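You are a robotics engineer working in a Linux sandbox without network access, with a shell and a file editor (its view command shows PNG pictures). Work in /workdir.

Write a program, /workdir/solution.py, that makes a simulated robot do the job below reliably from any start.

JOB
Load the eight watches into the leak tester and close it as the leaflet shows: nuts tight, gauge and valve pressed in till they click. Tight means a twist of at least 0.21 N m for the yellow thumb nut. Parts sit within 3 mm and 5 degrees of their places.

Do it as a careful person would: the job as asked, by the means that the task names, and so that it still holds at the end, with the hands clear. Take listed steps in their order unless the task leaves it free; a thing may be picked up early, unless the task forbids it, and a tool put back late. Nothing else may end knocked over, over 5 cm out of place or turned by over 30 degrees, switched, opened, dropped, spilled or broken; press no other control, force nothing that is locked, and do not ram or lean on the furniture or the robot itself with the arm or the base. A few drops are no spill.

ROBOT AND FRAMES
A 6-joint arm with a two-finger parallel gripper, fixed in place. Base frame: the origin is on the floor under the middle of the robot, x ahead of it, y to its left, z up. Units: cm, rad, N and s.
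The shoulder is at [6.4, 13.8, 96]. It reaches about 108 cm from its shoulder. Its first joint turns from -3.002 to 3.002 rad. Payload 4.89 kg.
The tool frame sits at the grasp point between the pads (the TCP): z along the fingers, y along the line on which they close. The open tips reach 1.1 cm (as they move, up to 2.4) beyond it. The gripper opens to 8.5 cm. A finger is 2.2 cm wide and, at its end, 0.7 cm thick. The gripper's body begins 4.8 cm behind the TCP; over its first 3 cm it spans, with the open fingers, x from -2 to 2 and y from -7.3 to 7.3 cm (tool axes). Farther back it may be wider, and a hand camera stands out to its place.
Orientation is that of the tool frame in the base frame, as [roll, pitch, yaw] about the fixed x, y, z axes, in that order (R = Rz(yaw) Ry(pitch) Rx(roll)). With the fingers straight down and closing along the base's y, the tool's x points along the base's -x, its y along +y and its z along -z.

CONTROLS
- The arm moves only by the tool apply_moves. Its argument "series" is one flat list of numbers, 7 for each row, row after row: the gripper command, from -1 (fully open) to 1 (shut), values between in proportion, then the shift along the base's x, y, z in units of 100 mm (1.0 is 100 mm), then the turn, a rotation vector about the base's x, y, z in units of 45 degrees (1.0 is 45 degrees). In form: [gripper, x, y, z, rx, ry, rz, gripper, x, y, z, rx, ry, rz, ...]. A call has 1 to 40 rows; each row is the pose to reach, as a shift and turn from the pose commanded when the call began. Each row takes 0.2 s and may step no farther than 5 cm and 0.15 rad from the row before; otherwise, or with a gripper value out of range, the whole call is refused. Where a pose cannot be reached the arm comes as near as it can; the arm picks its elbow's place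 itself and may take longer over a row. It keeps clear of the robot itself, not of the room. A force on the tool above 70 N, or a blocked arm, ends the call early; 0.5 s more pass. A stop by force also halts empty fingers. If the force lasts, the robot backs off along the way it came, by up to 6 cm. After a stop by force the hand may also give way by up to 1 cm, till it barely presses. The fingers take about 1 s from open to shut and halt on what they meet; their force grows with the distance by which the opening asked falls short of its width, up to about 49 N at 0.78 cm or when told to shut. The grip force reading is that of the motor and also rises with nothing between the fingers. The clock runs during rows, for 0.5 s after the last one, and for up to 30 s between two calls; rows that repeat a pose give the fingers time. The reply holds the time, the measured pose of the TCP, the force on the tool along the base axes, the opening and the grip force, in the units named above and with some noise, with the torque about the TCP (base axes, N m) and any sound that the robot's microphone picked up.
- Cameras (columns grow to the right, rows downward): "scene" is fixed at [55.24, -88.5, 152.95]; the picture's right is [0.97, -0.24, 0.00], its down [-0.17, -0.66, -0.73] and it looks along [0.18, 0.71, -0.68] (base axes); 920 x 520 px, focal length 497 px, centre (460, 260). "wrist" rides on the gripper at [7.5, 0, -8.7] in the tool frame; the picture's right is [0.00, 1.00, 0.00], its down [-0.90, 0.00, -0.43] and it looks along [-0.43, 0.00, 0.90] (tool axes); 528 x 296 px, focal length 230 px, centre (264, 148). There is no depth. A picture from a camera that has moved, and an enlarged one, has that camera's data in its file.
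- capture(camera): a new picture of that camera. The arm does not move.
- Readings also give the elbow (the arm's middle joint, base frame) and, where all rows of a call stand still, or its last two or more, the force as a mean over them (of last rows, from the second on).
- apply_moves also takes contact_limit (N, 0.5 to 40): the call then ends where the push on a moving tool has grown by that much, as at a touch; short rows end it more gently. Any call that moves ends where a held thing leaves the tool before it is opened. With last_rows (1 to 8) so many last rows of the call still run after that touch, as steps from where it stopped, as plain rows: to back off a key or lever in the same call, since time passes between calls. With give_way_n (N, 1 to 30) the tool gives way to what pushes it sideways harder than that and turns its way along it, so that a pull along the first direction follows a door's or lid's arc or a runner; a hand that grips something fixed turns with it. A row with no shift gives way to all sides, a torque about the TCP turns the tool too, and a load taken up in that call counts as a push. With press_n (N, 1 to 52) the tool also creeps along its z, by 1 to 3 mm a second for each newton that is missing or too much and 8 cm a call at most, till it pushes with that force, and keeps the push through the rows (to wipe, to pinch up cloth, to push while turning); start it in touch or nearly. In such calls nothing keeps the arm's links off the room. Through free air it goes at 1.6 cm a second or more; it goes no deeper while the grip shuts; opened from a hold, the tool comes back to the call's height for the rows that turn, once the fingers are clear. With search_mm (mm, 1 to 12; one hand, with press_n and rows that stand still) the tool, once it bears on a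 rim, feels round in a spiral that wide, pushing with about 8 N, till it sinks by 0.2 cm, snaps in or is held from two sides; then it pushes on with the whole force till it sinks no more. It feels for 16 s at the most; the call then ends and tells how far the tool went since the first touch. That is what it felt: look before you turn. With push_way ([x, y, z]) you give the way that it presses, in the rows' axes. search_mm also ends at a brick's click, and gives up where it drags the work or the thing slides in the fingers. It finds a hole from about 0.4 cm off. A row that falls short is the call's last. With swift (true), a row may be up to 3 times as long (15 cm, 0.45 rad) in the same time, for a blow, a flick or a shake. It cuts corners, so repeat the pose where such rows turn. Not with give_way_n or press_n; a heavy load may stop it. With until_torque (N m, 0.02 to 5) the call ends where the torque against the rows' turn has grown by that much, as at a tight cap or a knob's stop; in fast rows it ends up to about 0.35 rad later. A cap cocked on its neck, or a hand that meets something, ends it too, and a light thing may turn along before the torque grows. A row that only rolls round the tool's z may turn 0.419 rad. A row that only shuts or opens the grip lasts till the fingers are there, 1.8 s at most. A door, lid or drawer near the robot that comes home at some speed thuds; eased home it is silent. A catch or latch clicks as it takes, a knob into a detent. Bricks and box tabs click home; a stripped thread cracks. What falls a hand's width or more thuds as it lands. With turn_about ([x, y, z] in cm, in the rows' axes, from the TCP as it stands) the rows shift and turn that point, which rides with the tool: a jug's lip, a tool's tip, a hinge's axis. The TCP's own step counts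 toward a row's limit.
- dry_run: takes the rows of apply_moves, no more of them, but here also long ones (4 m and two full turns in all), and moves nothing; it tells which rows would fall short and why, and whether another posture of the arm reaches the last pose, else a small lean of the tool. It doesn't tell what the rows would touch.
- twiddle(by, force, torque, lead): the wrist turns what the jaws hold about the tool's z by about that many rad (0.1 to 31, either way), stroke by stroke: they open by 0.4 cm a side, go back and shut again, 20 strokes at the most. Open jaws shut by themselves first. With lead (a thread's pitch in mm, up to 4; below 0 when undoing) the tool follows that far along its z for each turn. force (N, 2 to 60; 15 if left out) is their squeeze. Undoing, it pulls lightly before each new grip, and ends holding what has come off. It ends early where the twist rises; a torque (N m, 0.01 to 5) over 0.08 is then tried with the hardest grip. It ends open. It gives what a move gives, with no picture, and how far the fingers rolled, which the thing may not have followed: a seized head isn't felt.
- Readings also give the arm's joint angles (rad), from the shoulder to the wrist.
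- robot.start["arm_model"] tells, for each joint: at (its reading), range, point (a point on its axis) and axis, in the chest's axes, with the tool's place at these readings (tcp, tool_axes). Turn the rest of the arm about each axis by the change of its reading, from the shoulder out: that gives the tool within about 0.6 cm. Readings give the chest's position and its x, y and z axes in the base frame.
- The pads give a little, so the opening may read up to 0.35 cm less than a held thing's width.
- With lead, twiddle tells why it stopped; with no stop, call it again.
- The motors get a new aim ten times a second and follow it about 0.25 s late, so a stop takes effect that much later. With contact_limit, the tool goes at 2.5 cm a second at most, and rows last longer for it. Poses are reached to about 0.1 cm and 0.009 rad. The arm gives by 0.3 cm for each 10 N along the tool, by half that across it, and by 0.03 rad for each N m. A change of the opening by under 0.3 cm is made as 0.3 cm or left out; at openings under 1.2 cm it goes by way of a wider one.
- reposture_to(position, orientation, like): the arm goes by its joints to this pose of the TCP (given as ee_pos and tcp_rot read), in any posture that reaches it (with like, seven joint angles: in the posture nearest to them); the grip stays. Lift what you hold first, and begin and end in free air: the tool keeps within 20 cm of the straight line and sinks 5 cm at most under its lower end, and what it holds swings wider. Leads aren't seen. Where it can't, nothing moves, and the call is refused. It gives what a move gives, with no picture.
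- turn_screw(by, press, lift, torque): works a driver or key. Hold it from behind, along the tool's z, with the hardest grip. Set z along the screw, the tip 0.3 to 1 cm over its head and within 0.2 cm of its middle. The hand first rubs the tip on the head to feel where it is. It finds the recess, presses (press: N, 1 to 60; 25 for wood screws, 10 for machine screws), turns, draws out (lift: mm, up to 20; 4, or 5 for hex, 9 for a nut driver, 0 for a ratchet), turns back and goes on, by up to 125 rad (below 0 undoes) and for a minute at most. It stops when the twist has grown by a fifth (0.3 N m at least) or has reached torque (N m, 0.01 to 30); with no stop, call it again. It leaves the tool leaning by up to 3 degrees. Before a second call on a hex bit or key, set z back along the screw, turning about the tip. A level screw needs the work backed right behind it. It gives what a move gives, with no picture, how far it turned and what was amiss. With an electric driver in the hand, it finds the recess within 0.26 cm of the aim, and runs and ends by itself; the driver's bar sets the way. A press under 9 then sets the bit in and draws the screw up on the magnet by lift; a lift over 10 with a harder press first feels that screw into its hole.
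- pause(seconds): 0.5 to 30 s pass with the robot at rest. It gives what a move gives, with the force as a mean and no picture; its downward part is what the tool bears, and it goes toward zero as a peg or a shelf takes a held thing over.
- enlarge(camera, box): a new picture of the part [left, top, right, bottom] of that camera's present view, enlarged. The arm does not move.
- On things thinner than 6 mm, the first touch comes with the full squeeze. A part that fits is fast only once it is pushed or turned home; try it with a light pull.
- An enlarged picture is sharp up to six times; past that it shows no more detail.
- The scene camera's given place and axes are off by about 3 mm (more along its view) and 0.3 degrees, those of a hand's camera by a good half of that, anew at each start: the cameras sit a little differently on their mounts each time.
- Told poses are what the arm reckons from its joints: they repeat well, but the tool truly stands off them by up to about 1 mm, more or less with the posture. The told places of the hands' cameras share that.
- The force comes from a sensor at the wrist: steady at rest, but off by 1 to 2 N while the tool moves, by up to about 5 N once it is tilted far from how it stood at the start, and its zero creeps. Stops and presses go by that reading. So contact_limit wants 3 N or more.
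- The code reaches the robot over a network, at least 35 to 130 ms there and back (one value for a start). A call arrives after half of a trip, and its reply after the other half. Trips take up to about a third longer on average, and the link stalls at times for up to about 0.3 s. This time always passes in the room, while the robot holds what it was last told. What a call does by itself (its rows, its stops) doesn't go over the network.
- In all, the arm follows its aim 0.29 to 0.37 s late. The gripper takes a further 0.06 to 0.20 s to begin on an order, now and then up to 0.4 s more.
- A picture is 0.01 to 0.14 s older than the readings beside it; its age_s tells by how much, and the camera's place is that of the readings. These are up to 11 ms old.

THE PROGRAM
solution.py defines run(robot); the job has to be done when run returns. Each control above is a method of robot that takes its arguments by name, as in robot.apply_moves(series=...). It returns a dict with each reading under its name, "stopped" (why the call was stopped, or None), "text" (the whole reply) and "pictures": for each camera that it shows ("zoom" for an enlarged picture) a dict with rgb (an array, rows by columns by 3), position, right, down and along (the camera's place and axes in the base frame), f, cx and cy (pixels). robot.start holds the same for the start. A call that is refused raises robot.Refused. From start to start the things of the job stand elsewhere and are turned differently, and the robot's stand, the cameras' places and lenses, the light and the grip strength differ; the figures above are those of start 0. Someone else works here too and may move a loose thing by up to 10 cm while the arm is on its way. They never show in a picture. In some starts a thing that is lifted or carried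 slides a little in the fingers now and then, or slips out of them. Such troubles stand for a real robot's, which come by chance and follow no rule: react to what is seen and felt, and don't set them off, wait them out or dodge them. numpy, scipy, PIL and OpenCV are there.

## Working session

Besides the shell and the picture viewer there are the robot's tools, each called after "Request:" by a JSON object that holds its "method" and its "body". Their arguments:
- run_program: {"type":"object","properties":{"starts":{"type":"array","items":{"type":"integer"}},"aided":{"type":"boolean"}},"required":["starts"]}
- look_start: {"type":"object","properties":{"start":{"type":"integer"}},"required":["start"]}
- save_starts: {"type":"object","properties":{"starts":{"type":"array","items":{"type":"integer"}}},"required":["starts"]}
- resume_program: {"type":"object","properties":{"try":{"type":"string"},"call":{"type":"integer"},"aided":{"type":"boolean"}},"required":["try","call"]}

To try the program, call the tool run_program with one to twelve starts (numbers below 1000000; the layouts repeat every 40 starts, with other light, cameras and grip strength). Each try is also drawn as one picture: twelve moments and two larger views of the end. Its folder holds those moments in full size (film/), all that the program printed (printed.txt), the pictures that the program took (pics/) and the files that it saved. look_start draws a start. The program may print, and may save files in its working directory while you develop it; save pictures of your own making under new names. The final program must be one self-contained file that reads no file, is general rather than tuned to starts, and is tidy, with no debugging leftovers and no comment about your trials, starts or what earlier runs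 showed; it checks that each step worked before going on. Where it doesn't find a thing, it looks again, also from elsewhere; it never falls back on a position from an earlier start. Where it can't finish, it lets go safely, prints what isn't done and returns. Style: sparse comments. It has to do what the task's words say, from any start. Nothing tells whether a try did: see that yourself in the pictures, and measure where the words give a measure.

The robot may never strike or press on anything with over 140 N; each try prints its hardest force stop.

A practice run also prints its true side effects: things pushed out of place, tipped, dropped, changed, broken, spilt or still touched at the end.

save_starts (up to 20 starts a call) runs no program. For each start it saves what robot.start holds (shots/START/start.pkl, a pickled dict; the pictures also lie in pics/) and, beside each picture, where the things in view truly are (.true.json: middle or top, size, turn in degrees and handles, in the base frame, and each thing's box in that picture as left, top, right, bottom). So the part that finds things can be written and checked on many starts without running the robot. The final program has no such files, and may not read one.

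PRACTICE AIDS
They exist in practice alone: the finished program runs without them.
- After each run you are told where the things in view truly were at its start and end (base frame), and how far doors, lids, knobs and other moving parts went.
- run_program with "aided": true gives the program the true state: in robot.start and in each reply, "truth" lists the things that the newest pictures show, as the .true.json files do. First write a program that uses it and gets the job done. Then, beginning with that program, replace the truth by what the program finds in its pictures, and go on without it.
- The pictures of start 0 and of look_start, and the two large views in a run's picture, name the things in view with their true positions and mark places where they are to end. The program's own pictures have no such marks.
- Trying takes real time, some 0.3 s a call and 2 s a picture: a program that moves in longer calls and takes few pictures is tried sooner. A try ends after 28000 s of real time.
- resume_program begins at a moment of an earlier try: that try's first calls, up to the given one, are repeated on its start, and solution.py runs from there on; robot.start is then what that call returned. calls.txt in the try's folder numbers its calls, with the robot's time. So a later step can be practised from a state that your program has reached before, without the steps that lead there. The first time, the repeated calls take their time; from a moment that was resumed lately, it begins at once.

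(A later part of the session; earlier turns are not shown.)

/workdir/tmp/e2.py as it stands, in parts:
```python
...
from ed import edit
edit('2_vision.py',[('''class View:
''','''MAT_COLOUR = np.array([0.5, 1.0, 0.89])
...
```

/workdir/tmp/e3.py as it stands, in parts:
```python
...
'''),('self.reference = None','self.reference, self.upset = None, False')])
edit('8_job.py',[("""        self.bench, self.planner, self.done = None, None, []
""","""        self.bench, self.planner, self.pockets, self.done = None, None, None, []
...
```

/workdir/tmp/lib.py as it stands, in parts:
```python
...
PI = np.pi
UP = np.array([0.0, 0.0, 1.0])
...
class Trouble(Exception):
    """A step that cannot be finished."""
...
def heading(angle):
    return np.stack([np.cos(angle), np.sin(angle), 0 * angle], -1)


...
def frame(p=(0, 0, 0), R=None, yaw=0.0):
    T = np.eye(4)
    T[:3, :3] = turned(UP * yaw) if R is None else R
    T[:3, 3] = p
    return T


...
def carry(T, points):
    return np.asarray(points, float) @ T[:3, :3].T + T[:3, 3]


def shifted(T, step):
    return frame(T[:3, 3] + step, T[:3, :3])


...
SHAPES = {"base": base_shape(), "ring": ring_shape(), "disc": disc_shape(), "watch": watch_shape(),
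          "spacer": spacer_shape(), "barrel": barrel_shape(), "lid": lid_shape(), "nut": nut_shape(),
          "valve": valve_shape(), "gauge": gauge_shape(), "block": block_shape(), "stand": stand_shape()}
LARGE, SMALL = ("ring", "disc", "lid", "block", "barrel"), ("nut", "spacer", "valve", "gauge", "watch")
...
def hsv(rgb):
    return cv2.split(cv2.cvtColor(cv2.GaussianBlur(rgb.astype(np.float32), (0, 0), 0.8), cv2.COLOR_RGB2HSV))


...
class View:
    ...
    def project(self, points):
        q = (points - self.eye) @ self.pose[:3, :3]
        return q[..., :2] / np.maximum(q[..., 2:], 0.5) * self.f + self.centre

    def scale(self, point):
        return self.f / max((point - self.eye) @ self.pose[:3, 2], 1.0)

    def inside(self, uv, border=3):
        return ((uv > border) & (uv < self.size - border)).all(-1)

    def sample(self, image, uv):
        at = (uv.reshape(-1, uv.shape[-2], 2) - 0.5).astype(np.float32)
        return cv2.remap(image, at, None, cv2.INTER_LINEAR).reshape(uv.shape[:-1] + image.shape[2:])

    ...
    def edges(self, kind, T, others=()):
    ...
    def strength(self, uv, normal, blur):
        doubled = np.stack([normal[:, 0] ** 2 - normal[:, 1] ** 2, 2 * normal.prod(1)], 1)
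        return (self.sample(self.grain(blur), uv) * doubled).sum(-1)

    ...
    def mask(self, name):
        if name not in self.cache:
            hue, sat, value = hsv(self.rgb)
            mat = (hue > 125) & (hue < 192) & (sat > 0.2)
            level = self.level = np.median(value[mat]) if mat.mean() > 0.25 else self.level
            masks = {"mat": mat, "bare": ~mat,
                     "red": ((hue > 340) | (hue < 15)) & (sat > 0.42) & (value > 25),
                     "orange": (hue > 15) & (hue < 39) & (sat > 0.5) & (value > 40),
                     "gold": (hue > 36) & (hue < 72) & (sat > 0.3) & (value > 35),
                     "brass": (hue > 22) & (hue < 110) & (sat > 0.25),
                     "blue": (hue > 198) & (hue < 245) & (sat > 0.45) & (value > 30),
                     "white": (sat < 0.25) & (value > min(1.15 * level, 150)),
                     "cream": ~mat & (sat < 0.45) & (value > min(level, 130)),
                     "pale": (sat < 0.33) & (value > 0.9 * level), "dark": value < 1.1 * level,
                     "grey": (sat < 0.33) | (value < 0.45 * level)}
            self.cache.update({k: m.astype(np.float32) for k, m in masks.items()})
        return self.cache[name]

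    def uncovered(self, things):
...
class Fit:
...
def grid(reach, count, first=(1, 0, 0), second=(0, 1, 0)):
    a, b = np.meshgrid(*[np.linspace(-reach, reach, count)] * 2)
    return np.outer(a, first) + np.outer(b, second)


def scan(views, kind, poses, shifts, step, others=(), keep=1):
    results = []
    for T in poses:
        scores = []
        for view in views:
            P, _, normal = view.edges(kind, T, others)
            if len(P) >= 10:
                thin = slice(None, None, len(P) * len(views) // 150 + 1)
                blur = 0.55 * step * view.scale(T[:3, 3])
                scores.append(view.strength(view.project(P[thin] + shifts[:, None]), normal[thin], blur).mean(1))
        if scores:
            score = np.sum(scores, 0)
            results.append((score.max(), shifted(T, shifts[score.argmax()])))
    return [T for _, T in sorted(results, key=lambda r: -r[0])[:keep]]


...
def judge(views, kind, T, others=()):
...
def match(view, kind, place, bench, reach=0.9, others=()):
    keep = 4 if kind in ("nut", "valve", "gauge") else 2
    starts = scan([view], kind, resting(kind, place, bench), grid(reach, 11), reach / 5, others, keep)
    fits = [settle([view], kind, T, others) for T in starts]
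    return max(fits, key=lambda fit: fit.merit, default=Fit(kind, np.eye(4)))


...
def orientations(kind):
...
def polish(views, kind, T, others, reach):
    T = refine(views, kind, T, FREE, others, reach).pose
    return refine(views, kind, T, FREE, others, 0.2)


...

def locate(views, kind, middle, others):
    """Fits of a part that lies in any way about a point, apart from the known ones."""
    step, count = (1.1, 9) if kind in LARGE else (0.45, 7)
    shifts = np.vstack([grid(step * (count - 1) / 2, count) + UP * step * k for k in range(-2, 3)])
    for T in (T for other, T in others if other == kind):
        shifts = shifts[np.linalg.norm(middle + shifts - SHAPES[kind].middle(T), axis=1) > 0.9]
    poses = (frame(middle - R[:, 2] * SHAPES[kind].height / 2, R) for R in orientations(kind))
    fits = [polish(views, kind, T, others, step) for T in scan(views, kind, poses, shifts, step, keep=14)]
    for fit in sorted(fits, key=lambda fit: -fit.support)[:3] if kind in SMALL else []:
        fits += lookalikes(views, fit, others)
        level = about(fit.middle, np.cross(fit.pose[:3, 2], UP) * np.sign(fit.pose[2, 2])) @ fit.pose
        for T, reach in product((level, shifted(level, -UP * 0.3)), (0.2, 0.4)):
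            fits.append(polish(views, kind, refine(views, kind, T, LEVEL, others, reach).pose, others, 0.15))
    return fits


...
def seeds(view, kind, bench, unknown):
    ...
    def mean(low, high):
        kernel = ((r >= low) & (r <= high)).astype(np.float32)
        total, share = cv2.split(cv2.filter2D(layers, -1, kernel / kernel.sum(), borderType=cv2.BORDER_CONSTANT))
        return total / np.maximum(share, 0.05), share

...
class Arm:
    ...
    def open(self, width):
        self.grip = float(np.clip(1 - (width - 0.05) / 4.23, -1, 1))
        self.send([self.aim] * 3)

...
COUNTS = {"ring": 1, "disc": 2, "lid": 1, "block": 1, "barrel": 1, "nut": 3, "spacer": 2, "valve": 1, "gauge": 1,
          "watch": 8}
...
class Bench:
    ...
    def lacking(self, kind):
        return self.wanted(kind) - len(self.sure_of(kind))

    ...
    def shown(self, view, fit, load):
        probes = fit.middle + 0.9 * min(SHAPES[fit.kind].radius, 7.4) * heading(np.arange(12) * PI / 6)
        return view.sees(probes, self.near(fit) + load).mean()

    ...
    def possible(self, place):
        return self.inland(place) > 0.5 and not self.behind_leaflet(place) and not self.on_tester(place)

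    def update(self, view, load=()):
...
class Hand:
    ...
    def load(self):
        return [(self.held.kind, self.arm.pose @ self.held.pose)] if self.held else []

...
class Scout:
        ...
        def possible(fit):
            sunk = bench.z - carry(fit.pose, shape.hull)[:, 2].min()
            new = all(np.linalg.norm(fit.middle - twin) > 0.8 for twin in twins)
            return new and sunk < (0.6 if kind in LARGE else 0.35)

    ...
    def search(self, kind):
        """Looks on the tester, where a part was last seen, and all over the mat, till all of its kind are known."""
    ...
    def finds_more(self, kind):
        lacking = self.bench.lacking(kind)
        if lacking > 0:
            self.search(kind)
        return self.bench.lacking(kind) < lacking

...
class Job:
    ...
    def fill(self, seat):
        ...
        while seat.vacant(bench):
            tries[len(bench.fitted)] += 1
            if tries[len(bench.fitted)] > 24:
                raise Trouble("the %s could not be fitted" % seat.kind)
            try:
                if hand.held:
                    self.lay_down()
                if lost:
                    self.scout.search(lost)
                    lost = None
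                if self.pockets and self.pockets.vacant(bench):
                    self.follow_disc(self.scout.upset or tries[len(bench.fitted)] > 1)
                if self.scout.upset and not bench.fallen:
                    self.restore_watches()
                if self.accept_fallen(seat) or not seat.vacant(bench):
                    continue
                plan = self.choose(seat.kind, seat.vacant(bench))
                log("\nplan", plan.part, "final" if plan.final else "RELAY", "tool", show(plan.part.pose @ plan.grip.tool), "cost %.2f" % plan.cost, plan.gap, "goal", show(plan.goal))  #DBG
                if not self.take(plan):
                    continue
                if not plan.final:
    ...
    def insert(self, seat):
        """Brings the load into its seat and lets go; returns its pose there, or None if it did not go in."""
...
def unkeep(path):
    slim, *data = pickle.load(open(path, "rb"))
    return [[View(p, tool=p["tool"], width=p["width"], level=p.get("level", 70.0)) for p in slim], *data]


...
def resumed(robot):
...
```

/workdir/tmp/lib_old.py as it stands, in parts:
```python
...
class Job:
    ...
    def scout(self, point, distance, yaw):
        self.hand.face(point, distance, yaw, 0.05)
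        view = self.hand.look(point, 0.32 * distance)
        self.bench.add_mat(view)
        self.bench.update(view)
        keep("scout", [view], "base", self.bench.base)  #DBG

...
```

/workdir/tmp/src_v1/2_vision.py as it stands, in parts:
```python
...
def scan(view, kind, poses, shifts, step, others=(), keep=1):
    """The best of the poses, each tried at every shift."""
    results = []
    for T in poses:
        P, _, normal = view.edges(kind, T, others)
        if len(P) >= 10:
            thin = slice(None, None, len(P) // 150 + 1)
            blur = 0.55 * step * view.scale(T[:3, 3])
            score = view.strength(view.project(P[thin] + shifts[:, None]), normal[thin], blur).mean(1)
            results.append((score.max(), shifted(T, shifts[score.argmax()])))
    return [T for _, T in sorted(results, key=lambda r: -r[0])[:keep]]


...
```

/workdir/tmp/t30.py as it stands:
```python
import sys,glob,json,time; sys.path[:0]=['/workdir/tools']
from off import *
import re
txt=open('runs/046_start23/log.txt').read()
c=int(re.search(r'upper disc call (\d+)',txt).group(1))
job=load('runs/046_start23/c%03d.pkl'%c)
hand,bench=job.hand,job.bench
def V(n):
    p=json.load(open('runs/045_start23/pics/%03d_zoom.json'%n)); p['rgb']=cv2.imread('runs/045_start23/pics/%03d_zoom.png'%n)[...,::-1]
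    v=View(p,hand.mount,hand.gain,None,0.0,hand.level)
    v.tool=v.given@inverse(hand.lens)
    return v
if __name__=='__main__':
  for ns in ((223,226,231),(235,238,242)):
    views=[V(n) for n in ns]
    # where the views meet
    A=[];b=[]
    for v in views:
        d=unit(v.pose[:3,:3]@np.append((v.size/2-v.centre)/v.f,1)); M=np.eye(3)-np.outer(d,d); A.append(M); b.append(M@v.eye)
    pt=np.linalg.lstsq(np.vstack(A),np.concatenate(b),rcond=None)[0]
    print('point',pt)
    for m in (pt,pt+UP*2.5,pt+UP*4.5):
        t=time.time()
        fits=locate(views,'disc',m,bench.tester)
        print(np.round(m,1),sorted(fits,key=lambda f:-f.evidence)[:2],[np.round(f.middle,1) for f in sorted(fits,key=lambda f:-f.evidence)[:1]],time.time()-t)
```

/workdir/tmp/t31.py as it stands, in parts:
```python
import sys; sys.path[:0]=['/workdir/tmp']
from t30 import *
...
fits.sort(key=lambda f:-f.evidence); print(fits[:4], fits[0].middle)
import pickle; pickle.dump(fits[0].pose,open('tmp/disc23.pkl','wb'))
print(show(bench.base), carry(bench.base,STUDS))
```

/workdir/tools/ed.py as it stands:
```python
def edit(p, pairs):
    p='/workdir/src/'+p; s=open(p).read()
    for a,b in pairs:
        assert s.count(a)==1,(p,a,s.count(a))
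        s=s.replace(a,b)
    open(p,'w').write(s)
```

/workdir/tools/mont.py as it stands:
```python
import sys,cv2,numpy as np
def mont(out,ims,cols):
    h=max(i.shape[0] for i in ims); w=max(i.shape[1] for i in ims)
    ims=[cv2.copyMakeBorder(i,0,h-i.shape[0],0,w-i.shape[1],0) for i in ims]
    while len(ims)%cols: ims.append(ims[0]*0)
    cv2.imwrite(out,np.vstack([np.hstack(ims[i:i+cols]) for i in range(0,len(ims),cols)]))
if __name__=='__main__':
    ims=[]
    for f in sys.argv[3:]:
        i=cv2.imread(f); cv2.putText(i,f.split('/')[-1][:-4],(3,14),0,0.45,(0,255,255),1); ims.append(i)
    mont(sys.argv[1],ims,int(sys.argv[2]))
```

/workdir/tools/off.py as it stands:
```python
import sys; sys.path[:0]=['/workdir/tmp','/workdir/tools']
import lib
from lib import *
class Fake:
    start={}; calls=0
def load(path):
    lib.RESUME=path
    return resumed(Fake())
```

```bash
cd /workdir && cat > tmp/t32.py <<'EOF'
import sys; sys.path[:0]=['/workdir/tmp']
from t30 import *
views=[V(n) for n in (223,226,231)]
hub=np.array([65.00614417,6.71495102,83.73054877])
poses=[frame(hub-R[:,2]*1.58,R) for R in orientations('disc')]
fits=[polish(views,'disc',T,bench.tester,0.5) for T in scan(views,'disc',poses,np.zeros((1,3)),0.5,keep=10)]
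fits.sort(key=lambda f:-f.evidence); print(fits[:3], fits[0].middle)
import pickle; pickle.dump(fits[0].pose,open('tmp/disc23.pkl','wb'))
def score(T,step):
    out=[]
    for view in views:
        P,_,normal=view.edges('disc',T)
        out.append((len(P),round(float(view.strength(view.project(P),normal,0.55*step*view.scale(T[:3,3])).mean()),2) if len(P) else None))
    return out
bad=max(locate(views,'disc',hub-UP*0.8,bench.tester),key=lambda f:f.support)
for step in (1.1,0.8,0.5):
    print(step,score(fits[0].pose,step),score(bad.pose,step))
for v in views:
    P=carry(fits[0].pose,heading(np.arange(4)*PI/2)*3.9+UP*0.38)
    h,s,val=hsv(v.rgb); print(np.round(v.sample(np.dstack([h,s,val]),v.project(P)),2).tolist())
EOF
python3 tmp/t32.py; ls runs/*/k*_inspect_{disc,lid,ring,barrel}.pkl 2>/dev/null | wc -l;  ls runs/*/k*_inspect_{disc,lid,ring,barrel}.pkl 2>/dev/null | tr '\n' ' '
```

```text
[disc[64.33 7.49 82.57 y7.5 t42.1] s0.96 c1.00 n569, disc[64.33 7.49 82.57 y81.1 t42.1] s0.96 c1.00 n569, disc[64.33 7.49 82.57 y7.5 t42.1] s0.96 c1.00 n569] [64.6592256   7.06651878 83.16362966]
1.1 [(195, 0.26), (187, 0.37), (197, 0.2)] [(197, 0.22), (36, 0.31), (25, 0.1)]
0.8 [(195, 0.38), (187, 0.53), (197, 0.31)] [(197, 0.24), (36, 0.39), (25, 0.07)]
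0.5 [(195, 0.6), (187, 0.69), (197, 0.63)] [(197, 0.26), (36, 0.41), (25, 0.07)]
[[207.97999572753906, 0.2800000011920929, 205.14999389648438], [209.42999267578125, 0.3400000035762787, 213.6699981689453], [208.86000061035156, 0.36000001430511475, 185.6699981689453], [208.74000549316406, 0.3400000035762787, 205.4499969482422]]
[[208.99000549316406, 0.36000001430511475, 163.44000244140625], [209.39999389648438, 0.3400000035762787, 182.17999267578125], [209.4600067138672, 0.3400000035762787, 184.9199981689453], [209.58999633789062, 0.3499999940395355, 169.4600067138672]]
[[208.22999572753906, 0.4000000059604645, 127.87999725341797], [208.75999450683594, 0.3700000047683716, 155.0], [208.89999389648438, 0.36000001430511475, 181.3000030517578], [209.27000427246094, 0.36000001430511475, 167.6999969482422]]
184
runs/019_start0/k012_inspect_ring.pkl runs/019_start3/k012_inspect_ring.pkl runs/019_start5/k010_inspect_ring.pkl runs/019_start5/k016_inspect_ring.pkl runs/019_start5/k017_inspect_ring.pkl runs/019_start6/k061_inspect_disc.pkl runs/019_start6/k062_inspect_disc.pkl runs/019_start6/k064_inspect_disc.pkl runs/019_start6/k068_inspect_disc.pkl runs/019_start6/k069_inspect_disc.pkl runs/019_start6/k074_inspect_disc.pkl runs/019_start6/k085_inspect_disc.pkl runs/019_start6/k086_inspect_disc.pkl runs/019_start6/k088_inspect_disc.pkl runs/019_start6/k106_inspect_disc.pkl runs/020_start41/k013_inspect_ring.pkl runs/021_start42/k022_inspect_disc.pkl runs/021_start42/k134_inspect_lid.pkl runs/021_start44/k017_inspect_disc.pkl runs/021_start44/k103_inspect_barrel.pkl runs/021_start44/k104_inspect_barrel.pkl runs/021_start44/k106_inspect_barrel.pkl runs/021_start44/k118_inspect_barrel.pkl runs/021_start44/k124_inspect_barrel.pkl runs/021_start44/k125_inspect_barrel.pkl runs/021_start44/k127_inspect_barrel.pkl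 runs/021_start44/k134_inspect_barrel.pkl runs/021_start44/k138_inspect_barrel.pkl runs/021_start44/k139_inspect_barrel.pkl runs/021_start44/k147_inspect_barrel.pkl runs/021_start44/k148_inspect_barrel.pkl runs/021_start44/k149_inspect_barrel.pkl runs/021_start44/k151_inspect_barrel.pkl runs/021_start44/k155_inspect_barrel.pkl runs/021_start44/k159_inspect_barrel.pkl runs/021_start44/k165_inspect_barrel.pkl runs/021_start44/k172_inspect_barrel.pkl runs/021_start44/k173_inspect_barrel.pkl runs/021_start44/k174_inspect_barrel.pkl runs/021_start44/k176_inspect_barrel.pkl runs/021_start44/k185_inspect_barrel.pkl runs/021_start44/k189_inspect_barrel.pkl runs/021_start44/k195_inspect_barrel.pkl runs/021_start44/k196_inspect_barrel.pkl runs/021_start44/k198_inspect_barrel.pkl runs/021_start44/k205_inspect_barrel.pkl runs/021_start44/k209_inspect_barrel.pkl runs/021_start44/k210_inspect_barrel.pkl runs/021_start44/k218_inspect_barrel.pkl runs/021_start44/k219_inspect_barrel.pkl runs/021_start44/k220_inspect_barrel.pkl runs/021_start44/k222_inspect_barrel.pkl runs/021_start44/k226_inspect_barrel.pkl runs/021_start44/k235_inspect_barrel.pkl runs/021_start47/k019_inspect_disc.pkl runs/021_start47/k062_inspect_disc.pkl runs/021_start47/k110_inspect_barrel.pkl runs/021_start47/k111_inspect_barrel.pkl runs/021_start47/k112_inspect_barrel.pkl runs/021_start47/k113_inspect_barrel.pkl runs/021_start47/k115_inspect_barrel.pkl runs/021_start47/k122_inspect_barrel.pkl runs/021_start47/k129_inspect_barrel.pkl runs/021_start47/k132_inspect_barrel.pkl runs/021_start47/k136_inspect_barrel.pkl runs/021_start47/k137_inspect_barrel.pkl runs/021_start47/k138_inspect_barrel.pkl runs/021_start47/k139_inspect_barrel.pkl runs/021_start47/k141_inspect_barrel.pkl runs/021_start47/k149_inspect_barrel.pkl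 runs/021_start47/k154_inspect_barrel.pkl runs/021_start47/k156_inspect_barrel.pkl runs/021_start47/k160_inspect_barrel.pkl runs/021_start47/k161_inspect_barrel.pkl runs/021_start47/k163_inspect_barrel.pkl runs/021_start47/k170_inspect_barrel.pkl runs/021_start47/k181_inspect_barrel.pkl runs/021_start47/k183_inspect_barrel.pkl runs/021_start47/k184_inspect_barrel.pkl runs/021_start47/k185_inspect_barrel.pkl runs/021_start47/k186_inspect_barrel.pkl runs/021_start47/k188_inspect_barrel.pkl runs/021_start47/k195_inspect_barrel.pkl runs/021_start47/k202_inspect_barrel.pkl runs/021_start47/k205_inspect_barrel.pkl runs/021_start47/k209_inspect_barrel.pkl runs/021_start47/k210_inspect_barrel.pkl runs/021_start47/k211_inspect_barrel.pkl runs/021_start47/k212_inspect_barrel.pkl runs/021_start47/k214_inspect_barrel.pkl runs/021_start47/k222_inspect_barrel.pkl runs/021_start47/k227_inspect_barrel.pkl runs/021_start47/k229_inspect_barrel.pkl runs/021_start47/k232_inspect_barrel.pkl runs/021_start47/k234_inspect_barrel.pkl runs/021_start47/k235_inspect_barrel.pkl runs/021_start47/k236_inspect_barrel.pkl runs/021_start47/k237_inspect_barrel.pkl runs/021_start47/k239_inspect_barrel.pkl runs/021_start47/k246_inspect_barrel.pkl runs/021_start47/k257_inspect_barrel.pkl runs/021_start50/k023_inspect_disc.pkl runs/021_start50/k086_inspect_disc.pkl runs/021_start50/k087_inspect_disc.pkl runs/021_start50/k148_inspect_barrel.pkl runs/021_start50/k149_inspect_barrel.pkl runs/021_start50/k159_inspect_lid.pkl runs/023_start44/k017_inspect_barrel.pkl runs/023_start44/k029_inspect_barrel.pkl runs/024_start47/k022_inspect_barrel.pkl runs/024_start47/k029_inspect_barrel.pkl runs/025_start43/k089_inspect_barrel.pkl runs/025_start43/k090_inspect_barrel.pkl runs/025_start43/k092_inspect_barrel.pkl runs/025_start43/k093_inspect_barrel.pkl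 runs/025_start43/k094_inspect_barrel.pkl runs/025_start43/k095_inspect_barrel.pkl runs/025_start43/k097_inspect_barrel.pkl runs/025_start43/k099_inspect_barrel.pkl runs/028_start85/k010_inspect_ring.pkl runs/028_start85/k016_inspect_ring.pkl runs/028_start85/k017_inspect_ring.pkl runs/031_start120/k028_inspect_disc.pkl runs/031_start120/k067_inspect_disc.pkl runs/031_start124/k074_inspect_disc.pkl runs/031_start124/k075_inspect_disc.pkl runs/031_start129/k062_inspect_disc.pkl runs/031_start129/k063_inspect_disc.pkl runs/031_start129/k133_inspect_lid.pkl runs/031_start129/k134_inspect_lid.pkl runs/031_start129/k135_inspect_lid.pkl runs/031_start129/k136_inspect_lid.pkl runs/031_start129/k138_inspect_lid.pkl runs/031_start129/k139_inspect_lid.pkl runs/031_start129/k142_inspect_lid.pkl runs/031_start129/k155_inspect_lid.pkl runs/031_start129/k157_inspect_lid.pkl runs/031_start129/k158_inspect_lid.pkl runs/031_start129/k159_inspect_lid.pkl runs/031_start129/k160_inspect_lid.pkl runs/031_start129/k162_inspect_lid.pkl runs/031_start129/k163_inspect_lid.pkl runs/031_start129/k166_inspect_lid.pkl runs/031_start129/k179_inspect_lid.pkl runs/031_start129/k180_inspect_lid.pkl runs/031_start129/k181_inspect_lid.pkl runs/031_start129/k182_inspect_lid.pkl runs/031_start129/k184_inspect_lid.pkl runs/031_start129/k185_inspect_lid.pkl runs/031_start129/k201_inspect_lid.pkl runs/031_start129/k208_inspect_lid.pkl runs/031_start129/k209_inspect_lid.pkl runs/031_start129/k212_inspect_lid.pkl runs/031_start129/k225_inspect_lid.pkl runs/031_start129/k228_inspect_lid.pkl runs/031_start129/k229_inspect_lid.pkl runs/031_start129/k232_inspect_lid.pkl runs/031_start129/k245_inspect_lid.pkl runs/031_start129/k246_inspect_lid.pkl runs/031_start129/k247_inspect_lid.pkl runs/031_start129/k248_inspect_lid.pkl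 runs/031_start129/k250_inspect_lid.pkl runs/031_start129/k251_inspect_lid.pkl runs/031_start129/k267_inspect_lid.pkl runs/031_start132/k017_inspect_ring.pkl runs/031_start132/k127_inspect_barrel.pkl runs/031_start132/k128_inspect_barrel.pkl runs/031_start132/k129_inspect_barrel.pkl runs/031_start132/k130_inspect_barrel.pkl runs/031_start132/k132_inspect_barrel.pkl runs/031_start138/k037_inspect_disc.pkl runs/031_start138/k038_inspect_disc.pkl runs/031_start138/k085_inspect_disc.pkl runs/034_start129/k002_inspect_lid.pkl runs/034_start129/k003_inspect_lid.pkl runs/034_start129/k004_inspect_lid.pkl runs/034_start129/k005_inspect_lid.pkl runs/034_start129/k007_inspect_lid.pkl runs/035_start129/k002_inspect_lid.pkl runs/035_start129/k003_inspect_lid.pkl runs/035_start129/k004_inspect_lid.pkl runs/035_start129/k005_inspect_lid.pkl runs/035_start129/k007_inspect_lid.pkl runs/044_start299/k088_inspect_barrel.pkl 
```

```bash
cd /workdir && nproc && cat > tmp/t33.py <<'EOF'
import sys,os; os.environ['OMP_NUM_THREADS']='1'; sys.path[:0]=['/workdir/tmp']
from t30 import *
import pickle
cv2.setNumThreads(1)
cases=[]
seen=[]
for f in sorted(glob.glob('runs/*/k*_inspect_*.pkl')):
    if f.split('_')[-1][:-4] not in LARGE: continue
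    try: views,kind,T,middles,others=unkeep(f)
    except Exception as e: continue
    fit=judge(views,kind,T,others)
    if fit.support>0.55 and fit.colour>0.55 and fit.seen>150:
        key=(f.split('/')[1],kind,tuple(np.round(fit.middle/2)))
        if key in seen: continue
        seen.append(key); cases.append((f,views,kind,T,others)); print(f[5:],fit)
T=pickle.load(open('tmp/disc23.pkl','rb'))
for ns in ((223,226,231),(235,238,242)):
    cases.append((str(ns),[V(n) for n in ns],'disc',T,bench.tester))
for c in cases:
    for v in c[1]: v.cache={}
pickle.dump(cases,open('tmp/cases_large.pkl','wb')); print(len(cases))
EOF
python3 tmp/t33.py
```

```text
2
019_start0/k012_inspect_ring.pkl ring[86.10 -3.55 75.61 y0.0 t0.2] s0.88 c0.99 n365
019_start3/k012_inspect_ring.pkl ring[68.21 -13.72 76.45 y-0.1 t6.1] s0.95 c1.00 n548
019_start5/k017_inspect_ring.pkl ring[87.02 31.72 75.26 y0.0 t0.1] s0.90 c1.00 n536
019_start6/k106_inspect_disc.pkl disc[67.14 1.04 74.05 y73.6 t0.1] s0.98 c1.00 n600
020_start41/k013_inspect_ring.pkl ring[86.00 -13.47 75.57 y0.0 t0.3] s0.78 c1.00 n387
021_start42/k022_inspect_disc.pkl disc[73.74 13.81 76.52 y25.3 t12.0] s0.89 c1.00 n559
021_start42/k134_inspect_lid.pkl lid[75.79 -10.65 74.71 y109.7 t7.2] s0.98 c1.00 n627
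021_start44/k017_inspect_disc.pkl disc[76.00 -3.48 76.78 y0.1 t0.2] s0.93 c1.00 n563
021_start47/k019_inspect_disc.pkl disc[67.27 15.48 75.09 y5.0 t9.5] s0.90 c1.00 n600
021_start47/k062_inspect_disc.pkl disc[65.57 10.47 74.01 y79.8 t0.1] s0.91 c1.00 n600
021_start50/k023_inspect_disc.pkl disc[67.70 21.37 74.88 y26.3 t8.1] s0.95 c1.00 n600
021_start50/k087_inspect_disc.pkl disc[79.76 0.74 76.58 y3.2 t24.0] s0.97 c1.00 n583
021_start50/k149_inspect_barrel.pkl barrel[78.45 -4.39 78.71 y-2.4 t25.2] s0.78 c1.00 n766
021_start50/k159_inspect_lid.pkl lid[76.51 -11.57 83.76 y107.1 t8.6] s0.93 c1.00 n627
023_start44/k029_inspect_barrel.pkl barrel[90.20 31.05 81.36 y48.4 t90.0] s0.74 c1.00 n588
024_start47/k029_inspect_barrel.pkl barrel[50.73 27.69 81.36 y-40.0 t90.0] s0.72 c1.00 n570
025_start43/k099_inspect_barrel.pkl barrel[80.83 -3.44 74.89 y-0.3 t7.1] s0.91 c1.00 n794
028_start85/k017_inspect_ring.pkl ring[87.07 31.70 75.36 y-0.0 t0.1] s0.89 c1.00 n572
031_start120/k028_inspect_disc.pkl disc[86.00 -3.49 76.68 y-0.8 t0.2] s0.89 c1.00 n563
031_start120/k067_inspect_disc.pkl disc[85.94 -3.42 79.44 y0.1 t0.1] s0.92 c1.00 n577
031_start124/k075_inspect_disc.pkl disc[81.05 6.34 76.42 y22.1 t21.9] s0.98 c1.00 n580
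031_start129/k063_inspect_disc.pkl disc[86.05 -9.28 76.53 y18.6 t23.1] s0.94 c1.00 n586
031_start132/k017_inspect_ring.pkl ring[87.09 22.86 79.07 y5.1 t42.1] s0.91 c1.00 n596
031_start132/k132_inspect_barrel.pkl barrel[94.10 25.45 81.34 y-0.0 t90.0] s0.74 c1.00 n455
031_start138/k038_inspect_disc.pkl disc[68.09 -12.31 76.49 y4.4 t12.9] s0.97 c1.00 n596
031_start138/k085_inspect_disc.pkl disc[76.03 -13.57 79.60 y-1.6 t0.1] s0.94 c1.00 n576
034_start129/k007_inspect_lid.pkl lid[78.91 -28.58 80.25 y100.1 t61.7] s0.75 c1.00 n621
035_start129/k007_inspect_lid.pkl lid[78.90 -28.59 80.25 y100.0 t61.7] s0.73 c1.00 n614
044_start299/k088_inspect_barrel.pkl barrel[75.36 -38.72 73.97 y-0.0 t0.2] s0.82 c1.00 n810
31
```

```bash
cd /workdir && cat > tmp/t34.py <<'EOF'
import sys,os; os.environ['OMP_NUM_THREADS']='1'; os.environ['OPENBLAS_NUM_THREADS']='1'; sys.path[:0]=['/workdir/tmp']
from lib import *
import pickle,time
from multiprocessing import Pool
cv2.setNumThreads(1)
cases=pickle.load(open('tmp/cases_large.pkl','rb'))
def cube(step,count): return np.vstack([grid(step*(count-1)/2,count)+UP*step*k for k in range(-2,3)])
def scan2(views,kind,poses,shifts,step):
    A=[];B=[]
    for T in poses:
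        scores=[];ns=[]
        for view in views:
            P,_,normal=view.edges(kind,T)
            if len(P)>=10:
                thin=slice(None,None,len(P)*len(views)//150+1)
                scores.append(view.strength(view.project(P[thin]+shifts[:,None]),normal[thin],0.55*step*view.scale(T[:3,3])).mean(1)); ns.append(len(P))
        if scores:
            s=np.sum(scores,0); A.append((s.max(),shifted(T,shifts[s.argmax()])))
            s=np.minimum(1,np.array(ns)/100)@np.array(scores); B.append((s.max(),shifted(T,shifts[s.argmax()])))
    return [[T for _,T in sorted(r,key=lambda r:-r[0])] for r in (A,B)]
def one(a):
    i,seed=a
    name,views,kind,T,others=cases[i]
    rng=np.random.default_rng(seed*100+i); true=SHAPES[kind].middle(T)
    middle=true+rng.uniform(-1,1,3)*[3.5,3.5,2.2]
    poses=[frame(middle-R[:,2]*SHAPES[kind].height/2,R) for R in orientations(kind)]
    A,B=scan2(views,kind,poses,cube(1.1,9),1.1)
    C=scan2(views,kind,B[:150],cube(0.5,5),0.6)[1]
    out=[]
    for L,reach in ((A,1.1),(B,1.1),(C,0.7)):
        hits=[]
        for k,S in enumerate(L[:14]):
            f=polish(views,kind,S,others,reach)
            if np.linalg.norm(f.middle-true)<0.3 and f.support>0.6: hits.append(k)
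        out.append(len(hits))
    for v in views: v.cache={}
    return name[5:],out
if __name__=='__main__':
    with Pool(2) as p: R=p.map(one,[(i,s) for i in range(len(cases)) for s in range(3)],1)
    for i in range(0,len(R),3): print(R[i][0],[r[1] for r in R[i:i+3]])
    print((np.array([r[1] for r in R])>0).mean(0))
EOF
time python3 tmp/t34.py
```

```text
019_start0/k012_inspect_ring.pkl [[5, 5, 7], [4, 4, 7], [7, 7, 6]]
019_start3/k012_inspect_ring.pkl [[10, 10, 7], [9, 9, 7], [11, 11, 6]]
019_start5/k017_inspect_ring.pkl [[8, 8, 8], [11, 11, 7], [9, 9, 7]]
019_start6/k106_inspect_disc.pkl [[14, 14, 14], [14, 14, 14], [14, 14, 14]]
020_start41/k013_inspect_ring.pkl [[10, 10, 5], [7, 7, 6], [7, 7, 6]]
021_start42/k022_inspect_disc.pkl [[3, 14, 14], [1, 13, 14], [0, 9, 14]]
021_start42/k134_inspect_lid.pkl [[7, 7, 9], [7, 7, 8], [13, 13, 10]]
021_start44/k017_inspect_disc.pkl [[5, 14, 14], [14, 14, 14], [6, 12, 14]]
021_start47/k019_inspect_disc.pkl [[14, 14, 14], [14, 14, 14], [14, 14, 14]]
021_start47/k062_inspect_disc.pkl [[14, 14, 14], [14, 14, 14], [14, 14, 14]]
021_start50/k023_inspect_disc.pkl [[12, 14, 14], [9, 14, 14], [10, 14, 14]]
021_start50/k087_inspect_disc.pkl [[7, 13, 14], [12, 13, 14], [7, 13, 14]]
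021_start50/k149_inspect_barrel.pkl [[0, 0, 0], [0, 0, 3], [0, 0, 0]]
021_start50/k159_inspect_lid.pkl [[2, 8, 8], [8, 9, 7], [2, 9, 8]]
023_start44/k029_inspect_barrel.pkl [[4, 4, 4], [4, 4, 4], [5, 4, 4]]
024_start47/k029_inspect_barrel.pkl [[6, 5, 3], [4, 4, 4], [6, 6, 4]]
025_start43/k099_inspect_barrel.pkl [[4, 4, 3], [5, 5, 4], [3, 3, 5]]
028_start85/k017_inspect_ring.pkl [[12, 12, 7], [6, 6, 7], [6, 6, 7]]
031_start120/k028_inspect_disc.pkl [[14, 14, 13], [14, 14, 14], [10, 14, 14]]
031_start120/k067_inspect_disc.pkl [[11, 14, 14], [10, 14, 14], [11, 14, 14]]
031_start124/k075_inspect_disc.pkl [[1, 12, 14], [8, 14, 13], [8, 14, 14]]
031_start129/k063_inspect_disc.pkl [[5, 14, 14], [13, 14, 14], [13, 14, 14]]
031_start132/k017_inspect_ring.pkl [[5, 5, 3], [5, 5, 3], [2, 2, 4]]
031_start132/k132_inspect_barrel.pkl [[4, 4, 3], [2, 2, 3], [5, 4, 3]]
031_start138/k038_inspect_disc.pkl [[10, 14, 14], [11, 13, 14], [7, 14, 14]]
031_start138/k085_inspect_disc.pkl [[8, 14, 14], [13, 14, 14], [0, 9, 14]]
034_start129/k007_inspect_lid.pkl [[5, 5, 2], [0, 2, 2], [1, 4, 3]]
035_start129/k007_inspect_lid.pkl [[3, 3, 2], [1, 1, 2], [2, 2, 2]]
044_start299/k088_inspect_barrel.pkl [[6, 6, 5], [7, 7, 6], [6, 6, 7]]
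 226, 231) [[0, 11, 14], [0, 6, 13], [0, 1, 13]]
 238, 242) [[0, 2, 10], [0, 4, 11], [0, 6, 12]]
[0.87096774 0.96774194 0.97849462]
real	7m9.654s
user	14m5.560s
sys	0m0.754s
```

```bash
cd /workdir && cat > tmp/t35.py <<'EOF'
import sys,glob; sys.path[:0]=['/workdir/tmp','/workdir/tools']
from lib import *
from mont import mont
ims=[]
for f in sorted(glob.glob('runs/046_start22/k*_scout_*.pkl'))[:6]:
    v=unkeep(f)[0][0]; h,s,val=hsv(v.rgb)
    ims.append(np.clip(v.rgb,0,255).astype(np.uint8)[...,::-1].copy())
    for p in ((60.29,0.49),(61.5,17.67)):
        P=heading(np.arange(12)*PI/6)*0.98+[*p,75.2]
        if v.inside(v.project(P)).all(): print(f[-22:],p,np.round(np.median(v.sample(np.dstack([v.rgb,h,s,val]),v.project(P)),0),2))
mont('tmp/a.png',ims,3)
EOF
python3 tmp/t35.py; sed -n 6,32p runs/046_start22/log.txt | grep -v move | cut -c1-100;  grep -v "^  move" runs/046_start22/log.txt | sed -n 6,30p | cut -c1-100
```

```text
22/k002_scout_base.pkl (60.29, 0.49) [255.   235.27 112.98  52.07   0.54 254.27]
22/k002_scout_base.pkl (61.5, 17.67) [255.   228.45 121.19  48.88   0.51 253.87]
22/k005_scout_base.pkl (60.29, 0.49) [255.   223.84 121.84  46.88   0.49 253.59]
calibration [-1.900e-02 -2.636e-01 -2.135e-01  7.000e-04 -2.600e-03  1.000e-04
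 -3.430e-01 -7.330e-02 -1.770e-02 -1.400e-03] [base[81.01 -13.48 73.98 y0.0 t0.0] s0.92 c1.00 n240, 
map [81.01 -13.48 73.98 y0.0 t0.0] 159.49684 
   barrel[93.96 4.87 73.98 y-0.0 t0.0] s0.78 c1.00 n265 r1.08 
   block[62.47 -19.47 73.99 y0.2 t0.0] s0.98 c1.00 n84 r1.26 
   disc[73.31 35.33 73.99 y76.2 t0.1] s0.91 c1.00 n200 r1.20 
   disc[73.77 8.14 73.99 y37.9 t0.1] s0.82 c1.00 n200 r1.10 
   gauge[71.51 -26.47 74.30 y-112.9 t50.3] s0.39 c1.00 n140 r0.65 
   nut[79.99 -30.91 73.98 y4.1 t0.0] s0.96 c1.00 n105 r1.26 
   nut[73.59 -68.34 73.98 y20.3 t0.0] s0.95 c1.00 n102 r1.25 
   nut[75.90 -43.95 73.99 y23.3 t0.1] s0.84 c1.00 n89 r1.14 
   ring[93.85 29.00 75.34 y0.0 t0.2] s0.87 c1.00 n200 r1.15 
   valve[59.42 -40.53 74.63 y113.6 t81.6] s0.82 c1.00 n116 r1.12 
   watch[95.47 -27.30 73.98 y107.8 t0.0] s0.99 c1.00 n100 r1.29 
map [81.01 -13.48 73.98 y0.0 t0.0] 159.49684 
   barrel[93.96 4.87 73.98 y-0.0 t0.0] s0.78 c1.00 n265 r1.08 
   block[62.47 -19.47 73.99 y0.2 t0.0] s0.98 c1.00 n84 r1.26 
   disc[73.31 35.33 73.99 y76.2 t0.1] s0.91 c1.00 n200 r1.20 
   disc[73.77 8.14 73.99 y37.9 t0.1] s0.82 c1.00 n200 r1.10 
   gauge[71.51 -26.47 74.30 y-112.9 t50.3] s0.39 c1.00 n140 r0.65 
   nut[79.99 -30.91 73.98 y4.1 t0.0] s0.96 c1.00 n105 r1.26 
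   nut[73.59 -68.34 73.98 y20.3 t0.0] s0.95 c1.00 n102 r1.25 
   nut[75.90 -43.95 73.99 y23.3 t0.1] s0.84 c1.00 n89 r1.14 
   ring[93.85 29.00 75.34 y0.0 t0.2] s0.87 c1.00 n200 r1.15 
   valve[59.42 -40.53 74.63 y113.6 t81.6] s0.82 c1.00 n116 r1.12 
   watch[95.47 -27.30 73.98 y107.8 t0.0] s0.99 c1.00 n100 r1.29 
   watch[74.52 -56.40 73.98 y23.9 t0.0] s0.90 c1.00 n100 r1.20 
   watch[69.72 -39.87 73.98 y81.1 t0.1] s0.88 c1.00 n100 r1.18 
   watch[64.24 -33.63 73.98 y122.9 t0.0] s0.82 c0.83 n100 r1.12 
   watch[62.94 -44.93 73.98 y21.3 t0.0] s0.78 c1.00 n100 r1.08 
   watch[69.58 -45.08 73.98 y88.5 t0.0] s0.77 c1.00 n100 r1.07 
   watch[64.54 -57.74 73.98 y78.5 t0.0] s0.76 c1.00 n100 r1.06 
   watch[58.49 -55.51 73.97 y15.5 t0.0] s0.76 c0.83 n100 r1.02

===== ring call 32 time 57.4 cpu 8

plan ring[93.85 29.00 75.34 y0.0 t0.2] s0.87 c1.00 n200 final tool [90.20 35.31 77.85 y-150.0 t179.8
close ring[93.88 29.02 75.32 y0.0 t0.0] s0.90 c1.00 n158 was [93.86 29.00 75.37 y0.0 t0.1]
closed 0.97 36.6
```

View /workdir/tmp/a.png

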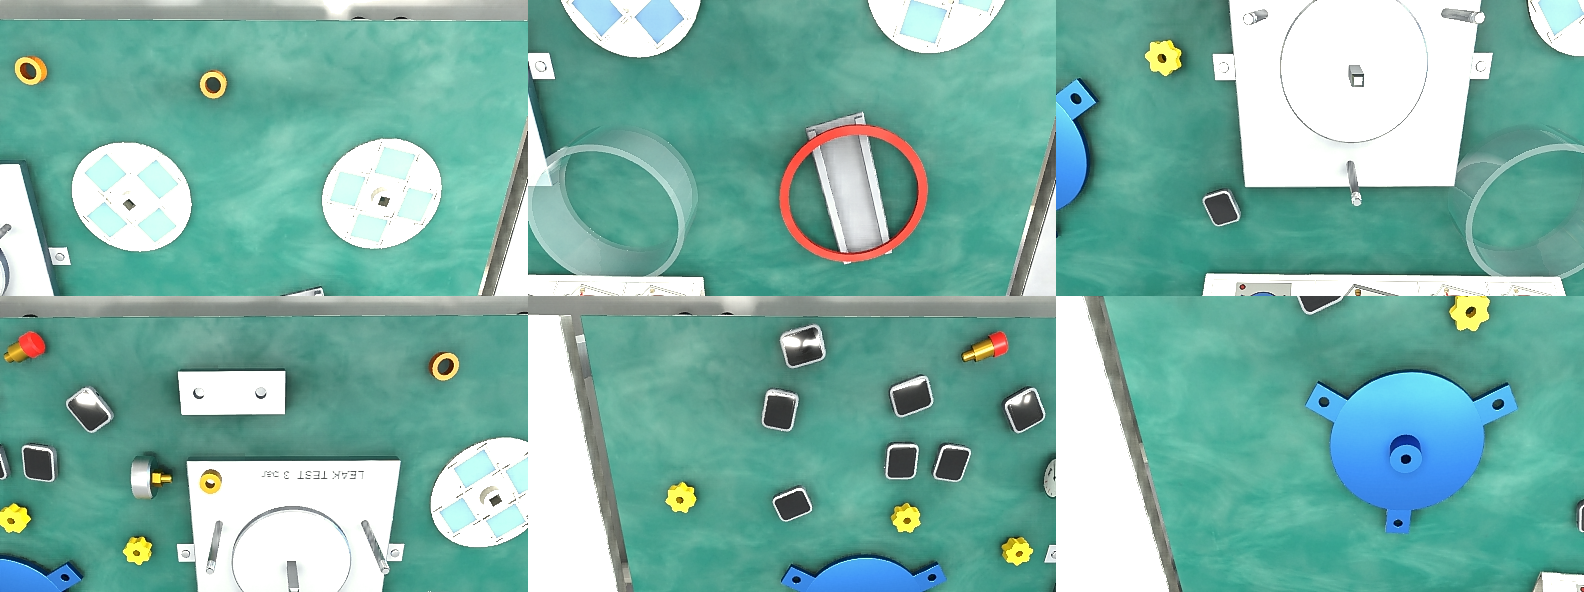

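```bash
cd /workdir && cat > tmp/t36.py <<'EOF'
import sys,glob; sys.path[:0]=['/workdir/tmp','/workdir/tools']
from off import *
job=load('runs/046_start22/c032.pkl'); b=job.bench
f=sorted(glob.glob('runs/046_start22/k*_scout_*.pkl'))
v=unkeep(f[5])[0][0]
for place,cue in seeds(v,'lid',b.z,v.uncovered([])):
    fit=match(v,'lid',place,b.z); print(place,cue,fit,b.possible(place),b.shown(v,fit,[]))
h,s,val=hsv(v.rgb)
for uv in ((350,85),(350,100),(350,120),(350,140),(350,200),(262,100)):
    print(uv,np.round(np.dstack([v.rgb,h,s,val])[uv[1],uv[0]],2))
v=unkeep(f[3])[0][0]
for place,cue in seeds(v,'gauge',b.z,v.uncovered(b.tester)):
    fit=match(v,'gauge',place,b.z,1.5,b.tester); print(place,cue,fit)
EOF
python3 tmp/t36.py;  grep -v "^  move" runs/046_start22/log.txt | grep -E "gauge|lid" | cut -c1-150
```

```text
[ 90.67706998 -47.75834174  75.28263205] 0.7098437 lid[89.62 -48.61 73.98 y112.5 t0.0] s0.15 c0.93 n209 True 1.0
(350, 85) [110.   223.   248.   190.92   0.56 247.7 ]
(350, 100) [105.   217.   248.   193.07   0.58 247.94]
(350, 120) [ 88.   190.   248.   201.67   0.64 247.7 ]
(350, 140) [  5.    40.   126.   223.13   0.94 129.12]
(350, 200) [ 59.   135.   234.   213.68   0.75 233.77]
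(262, 100) [ 87.   187.   248.   202.75   0.64 247.39]
[ 63.97617794 -32.91688025  76.38263205] 0.97899485 gauge[63.56 -32.36 73.98 y0.0 t0.0] s0.49 c1.00 n123
[ 75.22617794 -43.41688025  76.38263205] 0.93722093 gauge[73.78 -45.49 74.17 y54.0 t45.6] s0.42 c0.00 n77
[ 79.22617794 -30.41688025  76.38263205] 0.8979887 gauge[78.62 -32.81 74.24 y86.4 t49.1] s0.29 c0.08 n125
[ 69.22617794 -39.16688025  76.38263205] 0.8793427 gauge[69.65 -40.92 74.16 y110.4 t46.8] s0.45 c1.00 n121
[ 70.97617794 -28.66688025  76.38263205] 0.8657742 gauge[71.94 -26.54 74.22 y-109.4 t48.8] s0.39 c0.96 n140
   gauge[71.51 -26.47 74.30 y-112.9 t50.3] s0.39 c1.00 n140 r0.65 
forget gauge[71.51 -26.47 74.30 y-112.9 t50.3] s0.39 c1.00 n140
===== lid call 409 time 827.2 cpu 68
plan lid[88.44 -47.82 74.00 y1.5 t0.2] s0.99 c1.00 n160 final tool [88.16 -47.68 78.08 y151.5 t162.7] cost 1.01 0.8 goal [81.01 -13.48 82.58 y0.0 t0.0
close lid[88.46 -47.88 73.98 y1.5 t0.1] s0.91 c1.00 n221 was [88.46 -47.86 73.99 y1.5 t0.1]
gripped lid[88.46 -47.88 74.00 y1.5 t0.1] s0.90 c1.00 n208 free [0.00 -0.00 0.00 y0.0 t0.0] in tool [-0.03 0.01 -0.01 y0.3 t0.1]
in hand lid[81.00 -13.42 85.69 y0.3 t0.3] s0.91 c1.00 n208 same 0.86 of 0.90 change [-0.00 0.00 -0.01 y-0.1 t0.0] 
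placed lid[81.02 -13.44 82.59 y-0.3 t0.3] s0.88 c1.00 n184 [0.01 0.04 0.01 y-0.3 t0.3]
===== gauge call 590 time 1709.3 cpu 83
plan gauge[70.89 -25.88 76.38 y87.5 t94.3] s0.83 c1.00 n125 final tool [70.77 -29.49 77.16 y88.0 t134.2] cost 2.04 0.8 goal [81.01 -13.48 85.08 y-15.0
close gauge[70.92 -25.95 76.33 y86.7 t91.6] s0.76 c0.78 n66 was [70.89 -25.88 76.38 y87.5 t94.3]
close gauge[70.92 -25.97 76.28 y86.6 t91.5] s0.87 c0.74 n62 was [70.92 -25.95 76.33 y86.7 t91.6]
gripped gauge[70.98 -26.02 76.20 y-83.4 t89.8] s0.83 c0.67 n46 free [-0.20 -0.01 0.06 y0.0 t0.7] in tool [0.01 0.02 -0.04 y0.5 t2.1]
in hand gauge[80.82 -13.45 87.31 y-14.9 t0.3] s0.96 c1.00 n46 same 0.80 of 0.83 change [-0.03 -0.02 -0.04 y-0.0 t1.0] 
placed gauge[81.03 -13.44 85.09 y-15.0 t0.2] s0.86 c1.00 n124 [0.01 0.05 0.01 y0.0 t0.2]
```

```bash
cd /workdir && cp tmp/lib.py tmp/lib_old.py && cat > tmp/e1.py <<'EOF'
import sys; sys.path.insert(0,'tools')
from ed import edit
edit('2_vision.py',[
('''            mat = (hue > 125) & (hue < 192) & (sat > 0.2)
''','''            burnt = value > 238
            mat = (hue > 125) & (hue < 192) & (sat > 0.2) & ~burnt
'''),
('''"orange": (hue > 15) & (hue < 39) & (sat > 0.5) & (value > 40),''','''"orange": (hue > 15) & (hue < 39 + 23 * burnt) & (sat > 0.5 - 0.15 * burnt) & (value > 40),'''),
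('''"blue": (hue > 198) & (hue < 245) & (sat > 0.45) & (value > 30),''','''"blue": (hue > 198 - 20 * burnt) & (hue < 245) & (sat > 0.45) & (value > 30),'''),
('''                scores.append(view.strength(view.project(P[thin] + shifts[:, None]), normal[thin], blur).mean(1))
''','''                score = view.strength(view.project(P[thin] + shifts[:, None]), normal[thin], blur).mean(1)
                scores.append(score * min(1.0, len(P) / 100) if kind in LARGE else score)
'''),
('''def locate(views, kind, middle, others):
    """Fits of a part that lies in any way about a point, apart from the known ones."""
    step, count = (1.1, 9) if kind in LARGE else (0.45, 7)
    shifts = np.vstack([grid(step * (count - 1) / 2, count) + UP * step * k for k in range(-2, 3)])
''','''def lattice(step, count):
    return np.vstack([grid(step * (count - 1) / 2, count) + UP * step * k for k in range(-2, 3)])


def locate(views, kind, middle, others):
    """Fits of a part that lies in any way about a point, apart from the known ones."""
    step, count = (1.1, 9) if kind in LARGE else (0.45, 7)
    shifts = lattice(step, count)
'''),
('''    fits = [polish(views, kind, T, others, step) for T in scan(views, kind, poses, shifts, step, keep=14)]
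''','''    starts = scan(views, kind, poses, shifts, step, keep=150)
    fits = [polish(views, kind, T, others, step) for T in starts[:14]]
    if kind in LARGE:
        fits += [polish(views, kind, T, others, 0.7) for T in scan(views, kind, starts, lattice(0.5, 5), 0.6, keep=8)]
'''),
])
edit('8_job.py',[
('''                    self.scout.search(lost)
                    lost = None
''','''                    self.scout.search(lost)
                    if lost in LARGE and bench.lacking(lost) > 0 and not self.scout.finds_more(lost):
                        raise Trouble("a %s was lost from sight" % lost)
                    lost = None
'''),
])
EOF
python3 tmp/e1.py && python3 build.py lib && cat > tmp/t37.py <<'EOF'
import sys,glob,os; os.environ['OMP_NUM_THREADS']='1'; sys.path[:0]=['/workdir/tmp','/workdir/tools']
import lib,lib_old,numpy as np
from collections import Counter
from multiprocessing import Pool
class Fake:
    start={}; calls=0
def one(d):
    out=[]
    for L in (lib_old,lib):
        L.cv2.setNumThreads(1); L.log=lambda *a:None
        L.RESUME=sorted(glob.glob(d+'/c*.pkl'))[0]; b=L.resumed(Fake()).bench; b.loose=[]
        for f in sorted(glob.glob(d+'/k*_scout_*.pkl'))[:6]: b.update(L.unkeep(f)[0][0])
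        c=Counter(f.kind for f in b.sure)
        out.append({k:c[k]-n for k,n in L.COUNTS.items() if c[k]!=n})
    return d,out
if __name__=='__main__':
    ds=[d for r in ('036','039','044','046') for d in sorted(glob.glob('runs/%s_*'%r)) if glob.glob(d+'/c*.pkl')]
    with Pool(2) as p:
        R=p.map(one,ds,1)
    for d,o in R:
        if o[0] or o[1]: print(d,o)
    print(len(R))
EOF
time python3 tmp/t37.py
```

```text
runs/036_start165 [{'valve': -1, 'gauge': -1, 'watch': -4}, {'valve': -1, 'gauge': -1, 'watch': -4}]
runs/036_start167 [{'valve': -1}, {'valve': -1}]
runs/036_start170 [{'valve': -1, 'watch': -3}, {'valve': -1, 'watch': -3}]
runs/036_start171 [{'valve': -1, 'gauge': -1, 'watch': -1}, {'valve': -1, 'gauge': -1, 'watch': -1}]
runs/036_start173 [{'valve': -1}, {'valve': -1}]
runs/036_start174 [{'gauge': -1, 'watch': -3}, {'gauge': -1, 'watch': -3}]
runs/036_start175 [{'valve': -1}, {'valve': -1}]
runs/036_start176 [{'valve': -1, 'gauge': -1, 'watch': -5}, {'valve': -1, 'gauge': -1, 'watch': -5}]
runs/039_start178 [{'valve': -1}, {'valve': -1}]
runs/039_start200 [{'valve': -1, 'watch': -2}, {'valve': -1, 'watch': -2}]
runs/039_start202 [{'valve': -1}, {'valve': -1}]
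runs/039_start204 [{'gauge': -1}, {'gauge': -1}]
runs/039_start208 [{'valve': -1, 'gauge': -1, 'watch': -2}, {'valve': -1, 'gauge': -1, 'watch': -2}]
runs/039_start209 [{'gauge': -1, 'watch': -1}, {'gauge': -1, 'watch': -1}]
runs/039_start211 [{'valve': -1, 'gauge': -1, 'watch': -2}, {'valve': -1, 'gauge': -1, 'watch': -2}]
runs/039_start212 [{'valve': -1, 'gauge': -1, 'watch': -4}, {'valve': -1, 'gauge': -1, 'watch': -4}]
runs/039_start213 [{'valve': -1}, {'valve': -1}]
runs/039_start216 [{'watch': -2}, {'watch': -2}]
runs/039_start217 [{'valve': -1, 'gauge': -1, 'watch': -2}, {'valve': -1, 'gauge': -1, 'watch': -2}]
runs/044_start179 [{'watch': -1}, {'watch': -1}]
runs/044_start247 [{'nut': -1, 'valve': -1, 'watch': -1}, {'nut': -1, 'valve': -1, 'watch': -1}]
runs/044_start250 [{'valve': -1, 'gauge': -1, 'watch': -6}, {'valve': -1, 'gauge': -1, 'watch': -6}]
runs/044_start288 [{'nut': -1, 'valve': -1, 'gauge': -1, 'watch': -3}, {'nut': -1, 'valve': -1, 'gauge': -1, 'watch': -3}]
runs/044_start294 [{'gauge': -1, 'watch': -4}, {'gauge': -1, 'watch': -4}]
runs/044_start299 [{'watch': -1}, {'watch': -1}]
runs/044_start335 [{'valve': -1}, {'valve': -1}]
runs/044_start366 [{'valve': -1}, {'valve': -1}]
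runs/044_start375 [{'valve': -1, 'gauge': -1, 'watch': -1}, {'valve': -1, 'gauge': -1, 'watch': -1}]
runs/046_start20 [{'valve': -1, 'gauge': -1, 'watch': -1}, {'valve': -1, 'gauge': -1, 'watch': -1}]
runs/046_start22 [{'lid': -1, 'spacer': -2, 'gauge': -1}, {'gauge': -1}]
runs/046_start23 [{'valve': -1, 'watch': -1}, {'valve': -1, 'watch': -1}]
38
real	3m2.797s
user	5m53.774s
sys	0m2.006s
```

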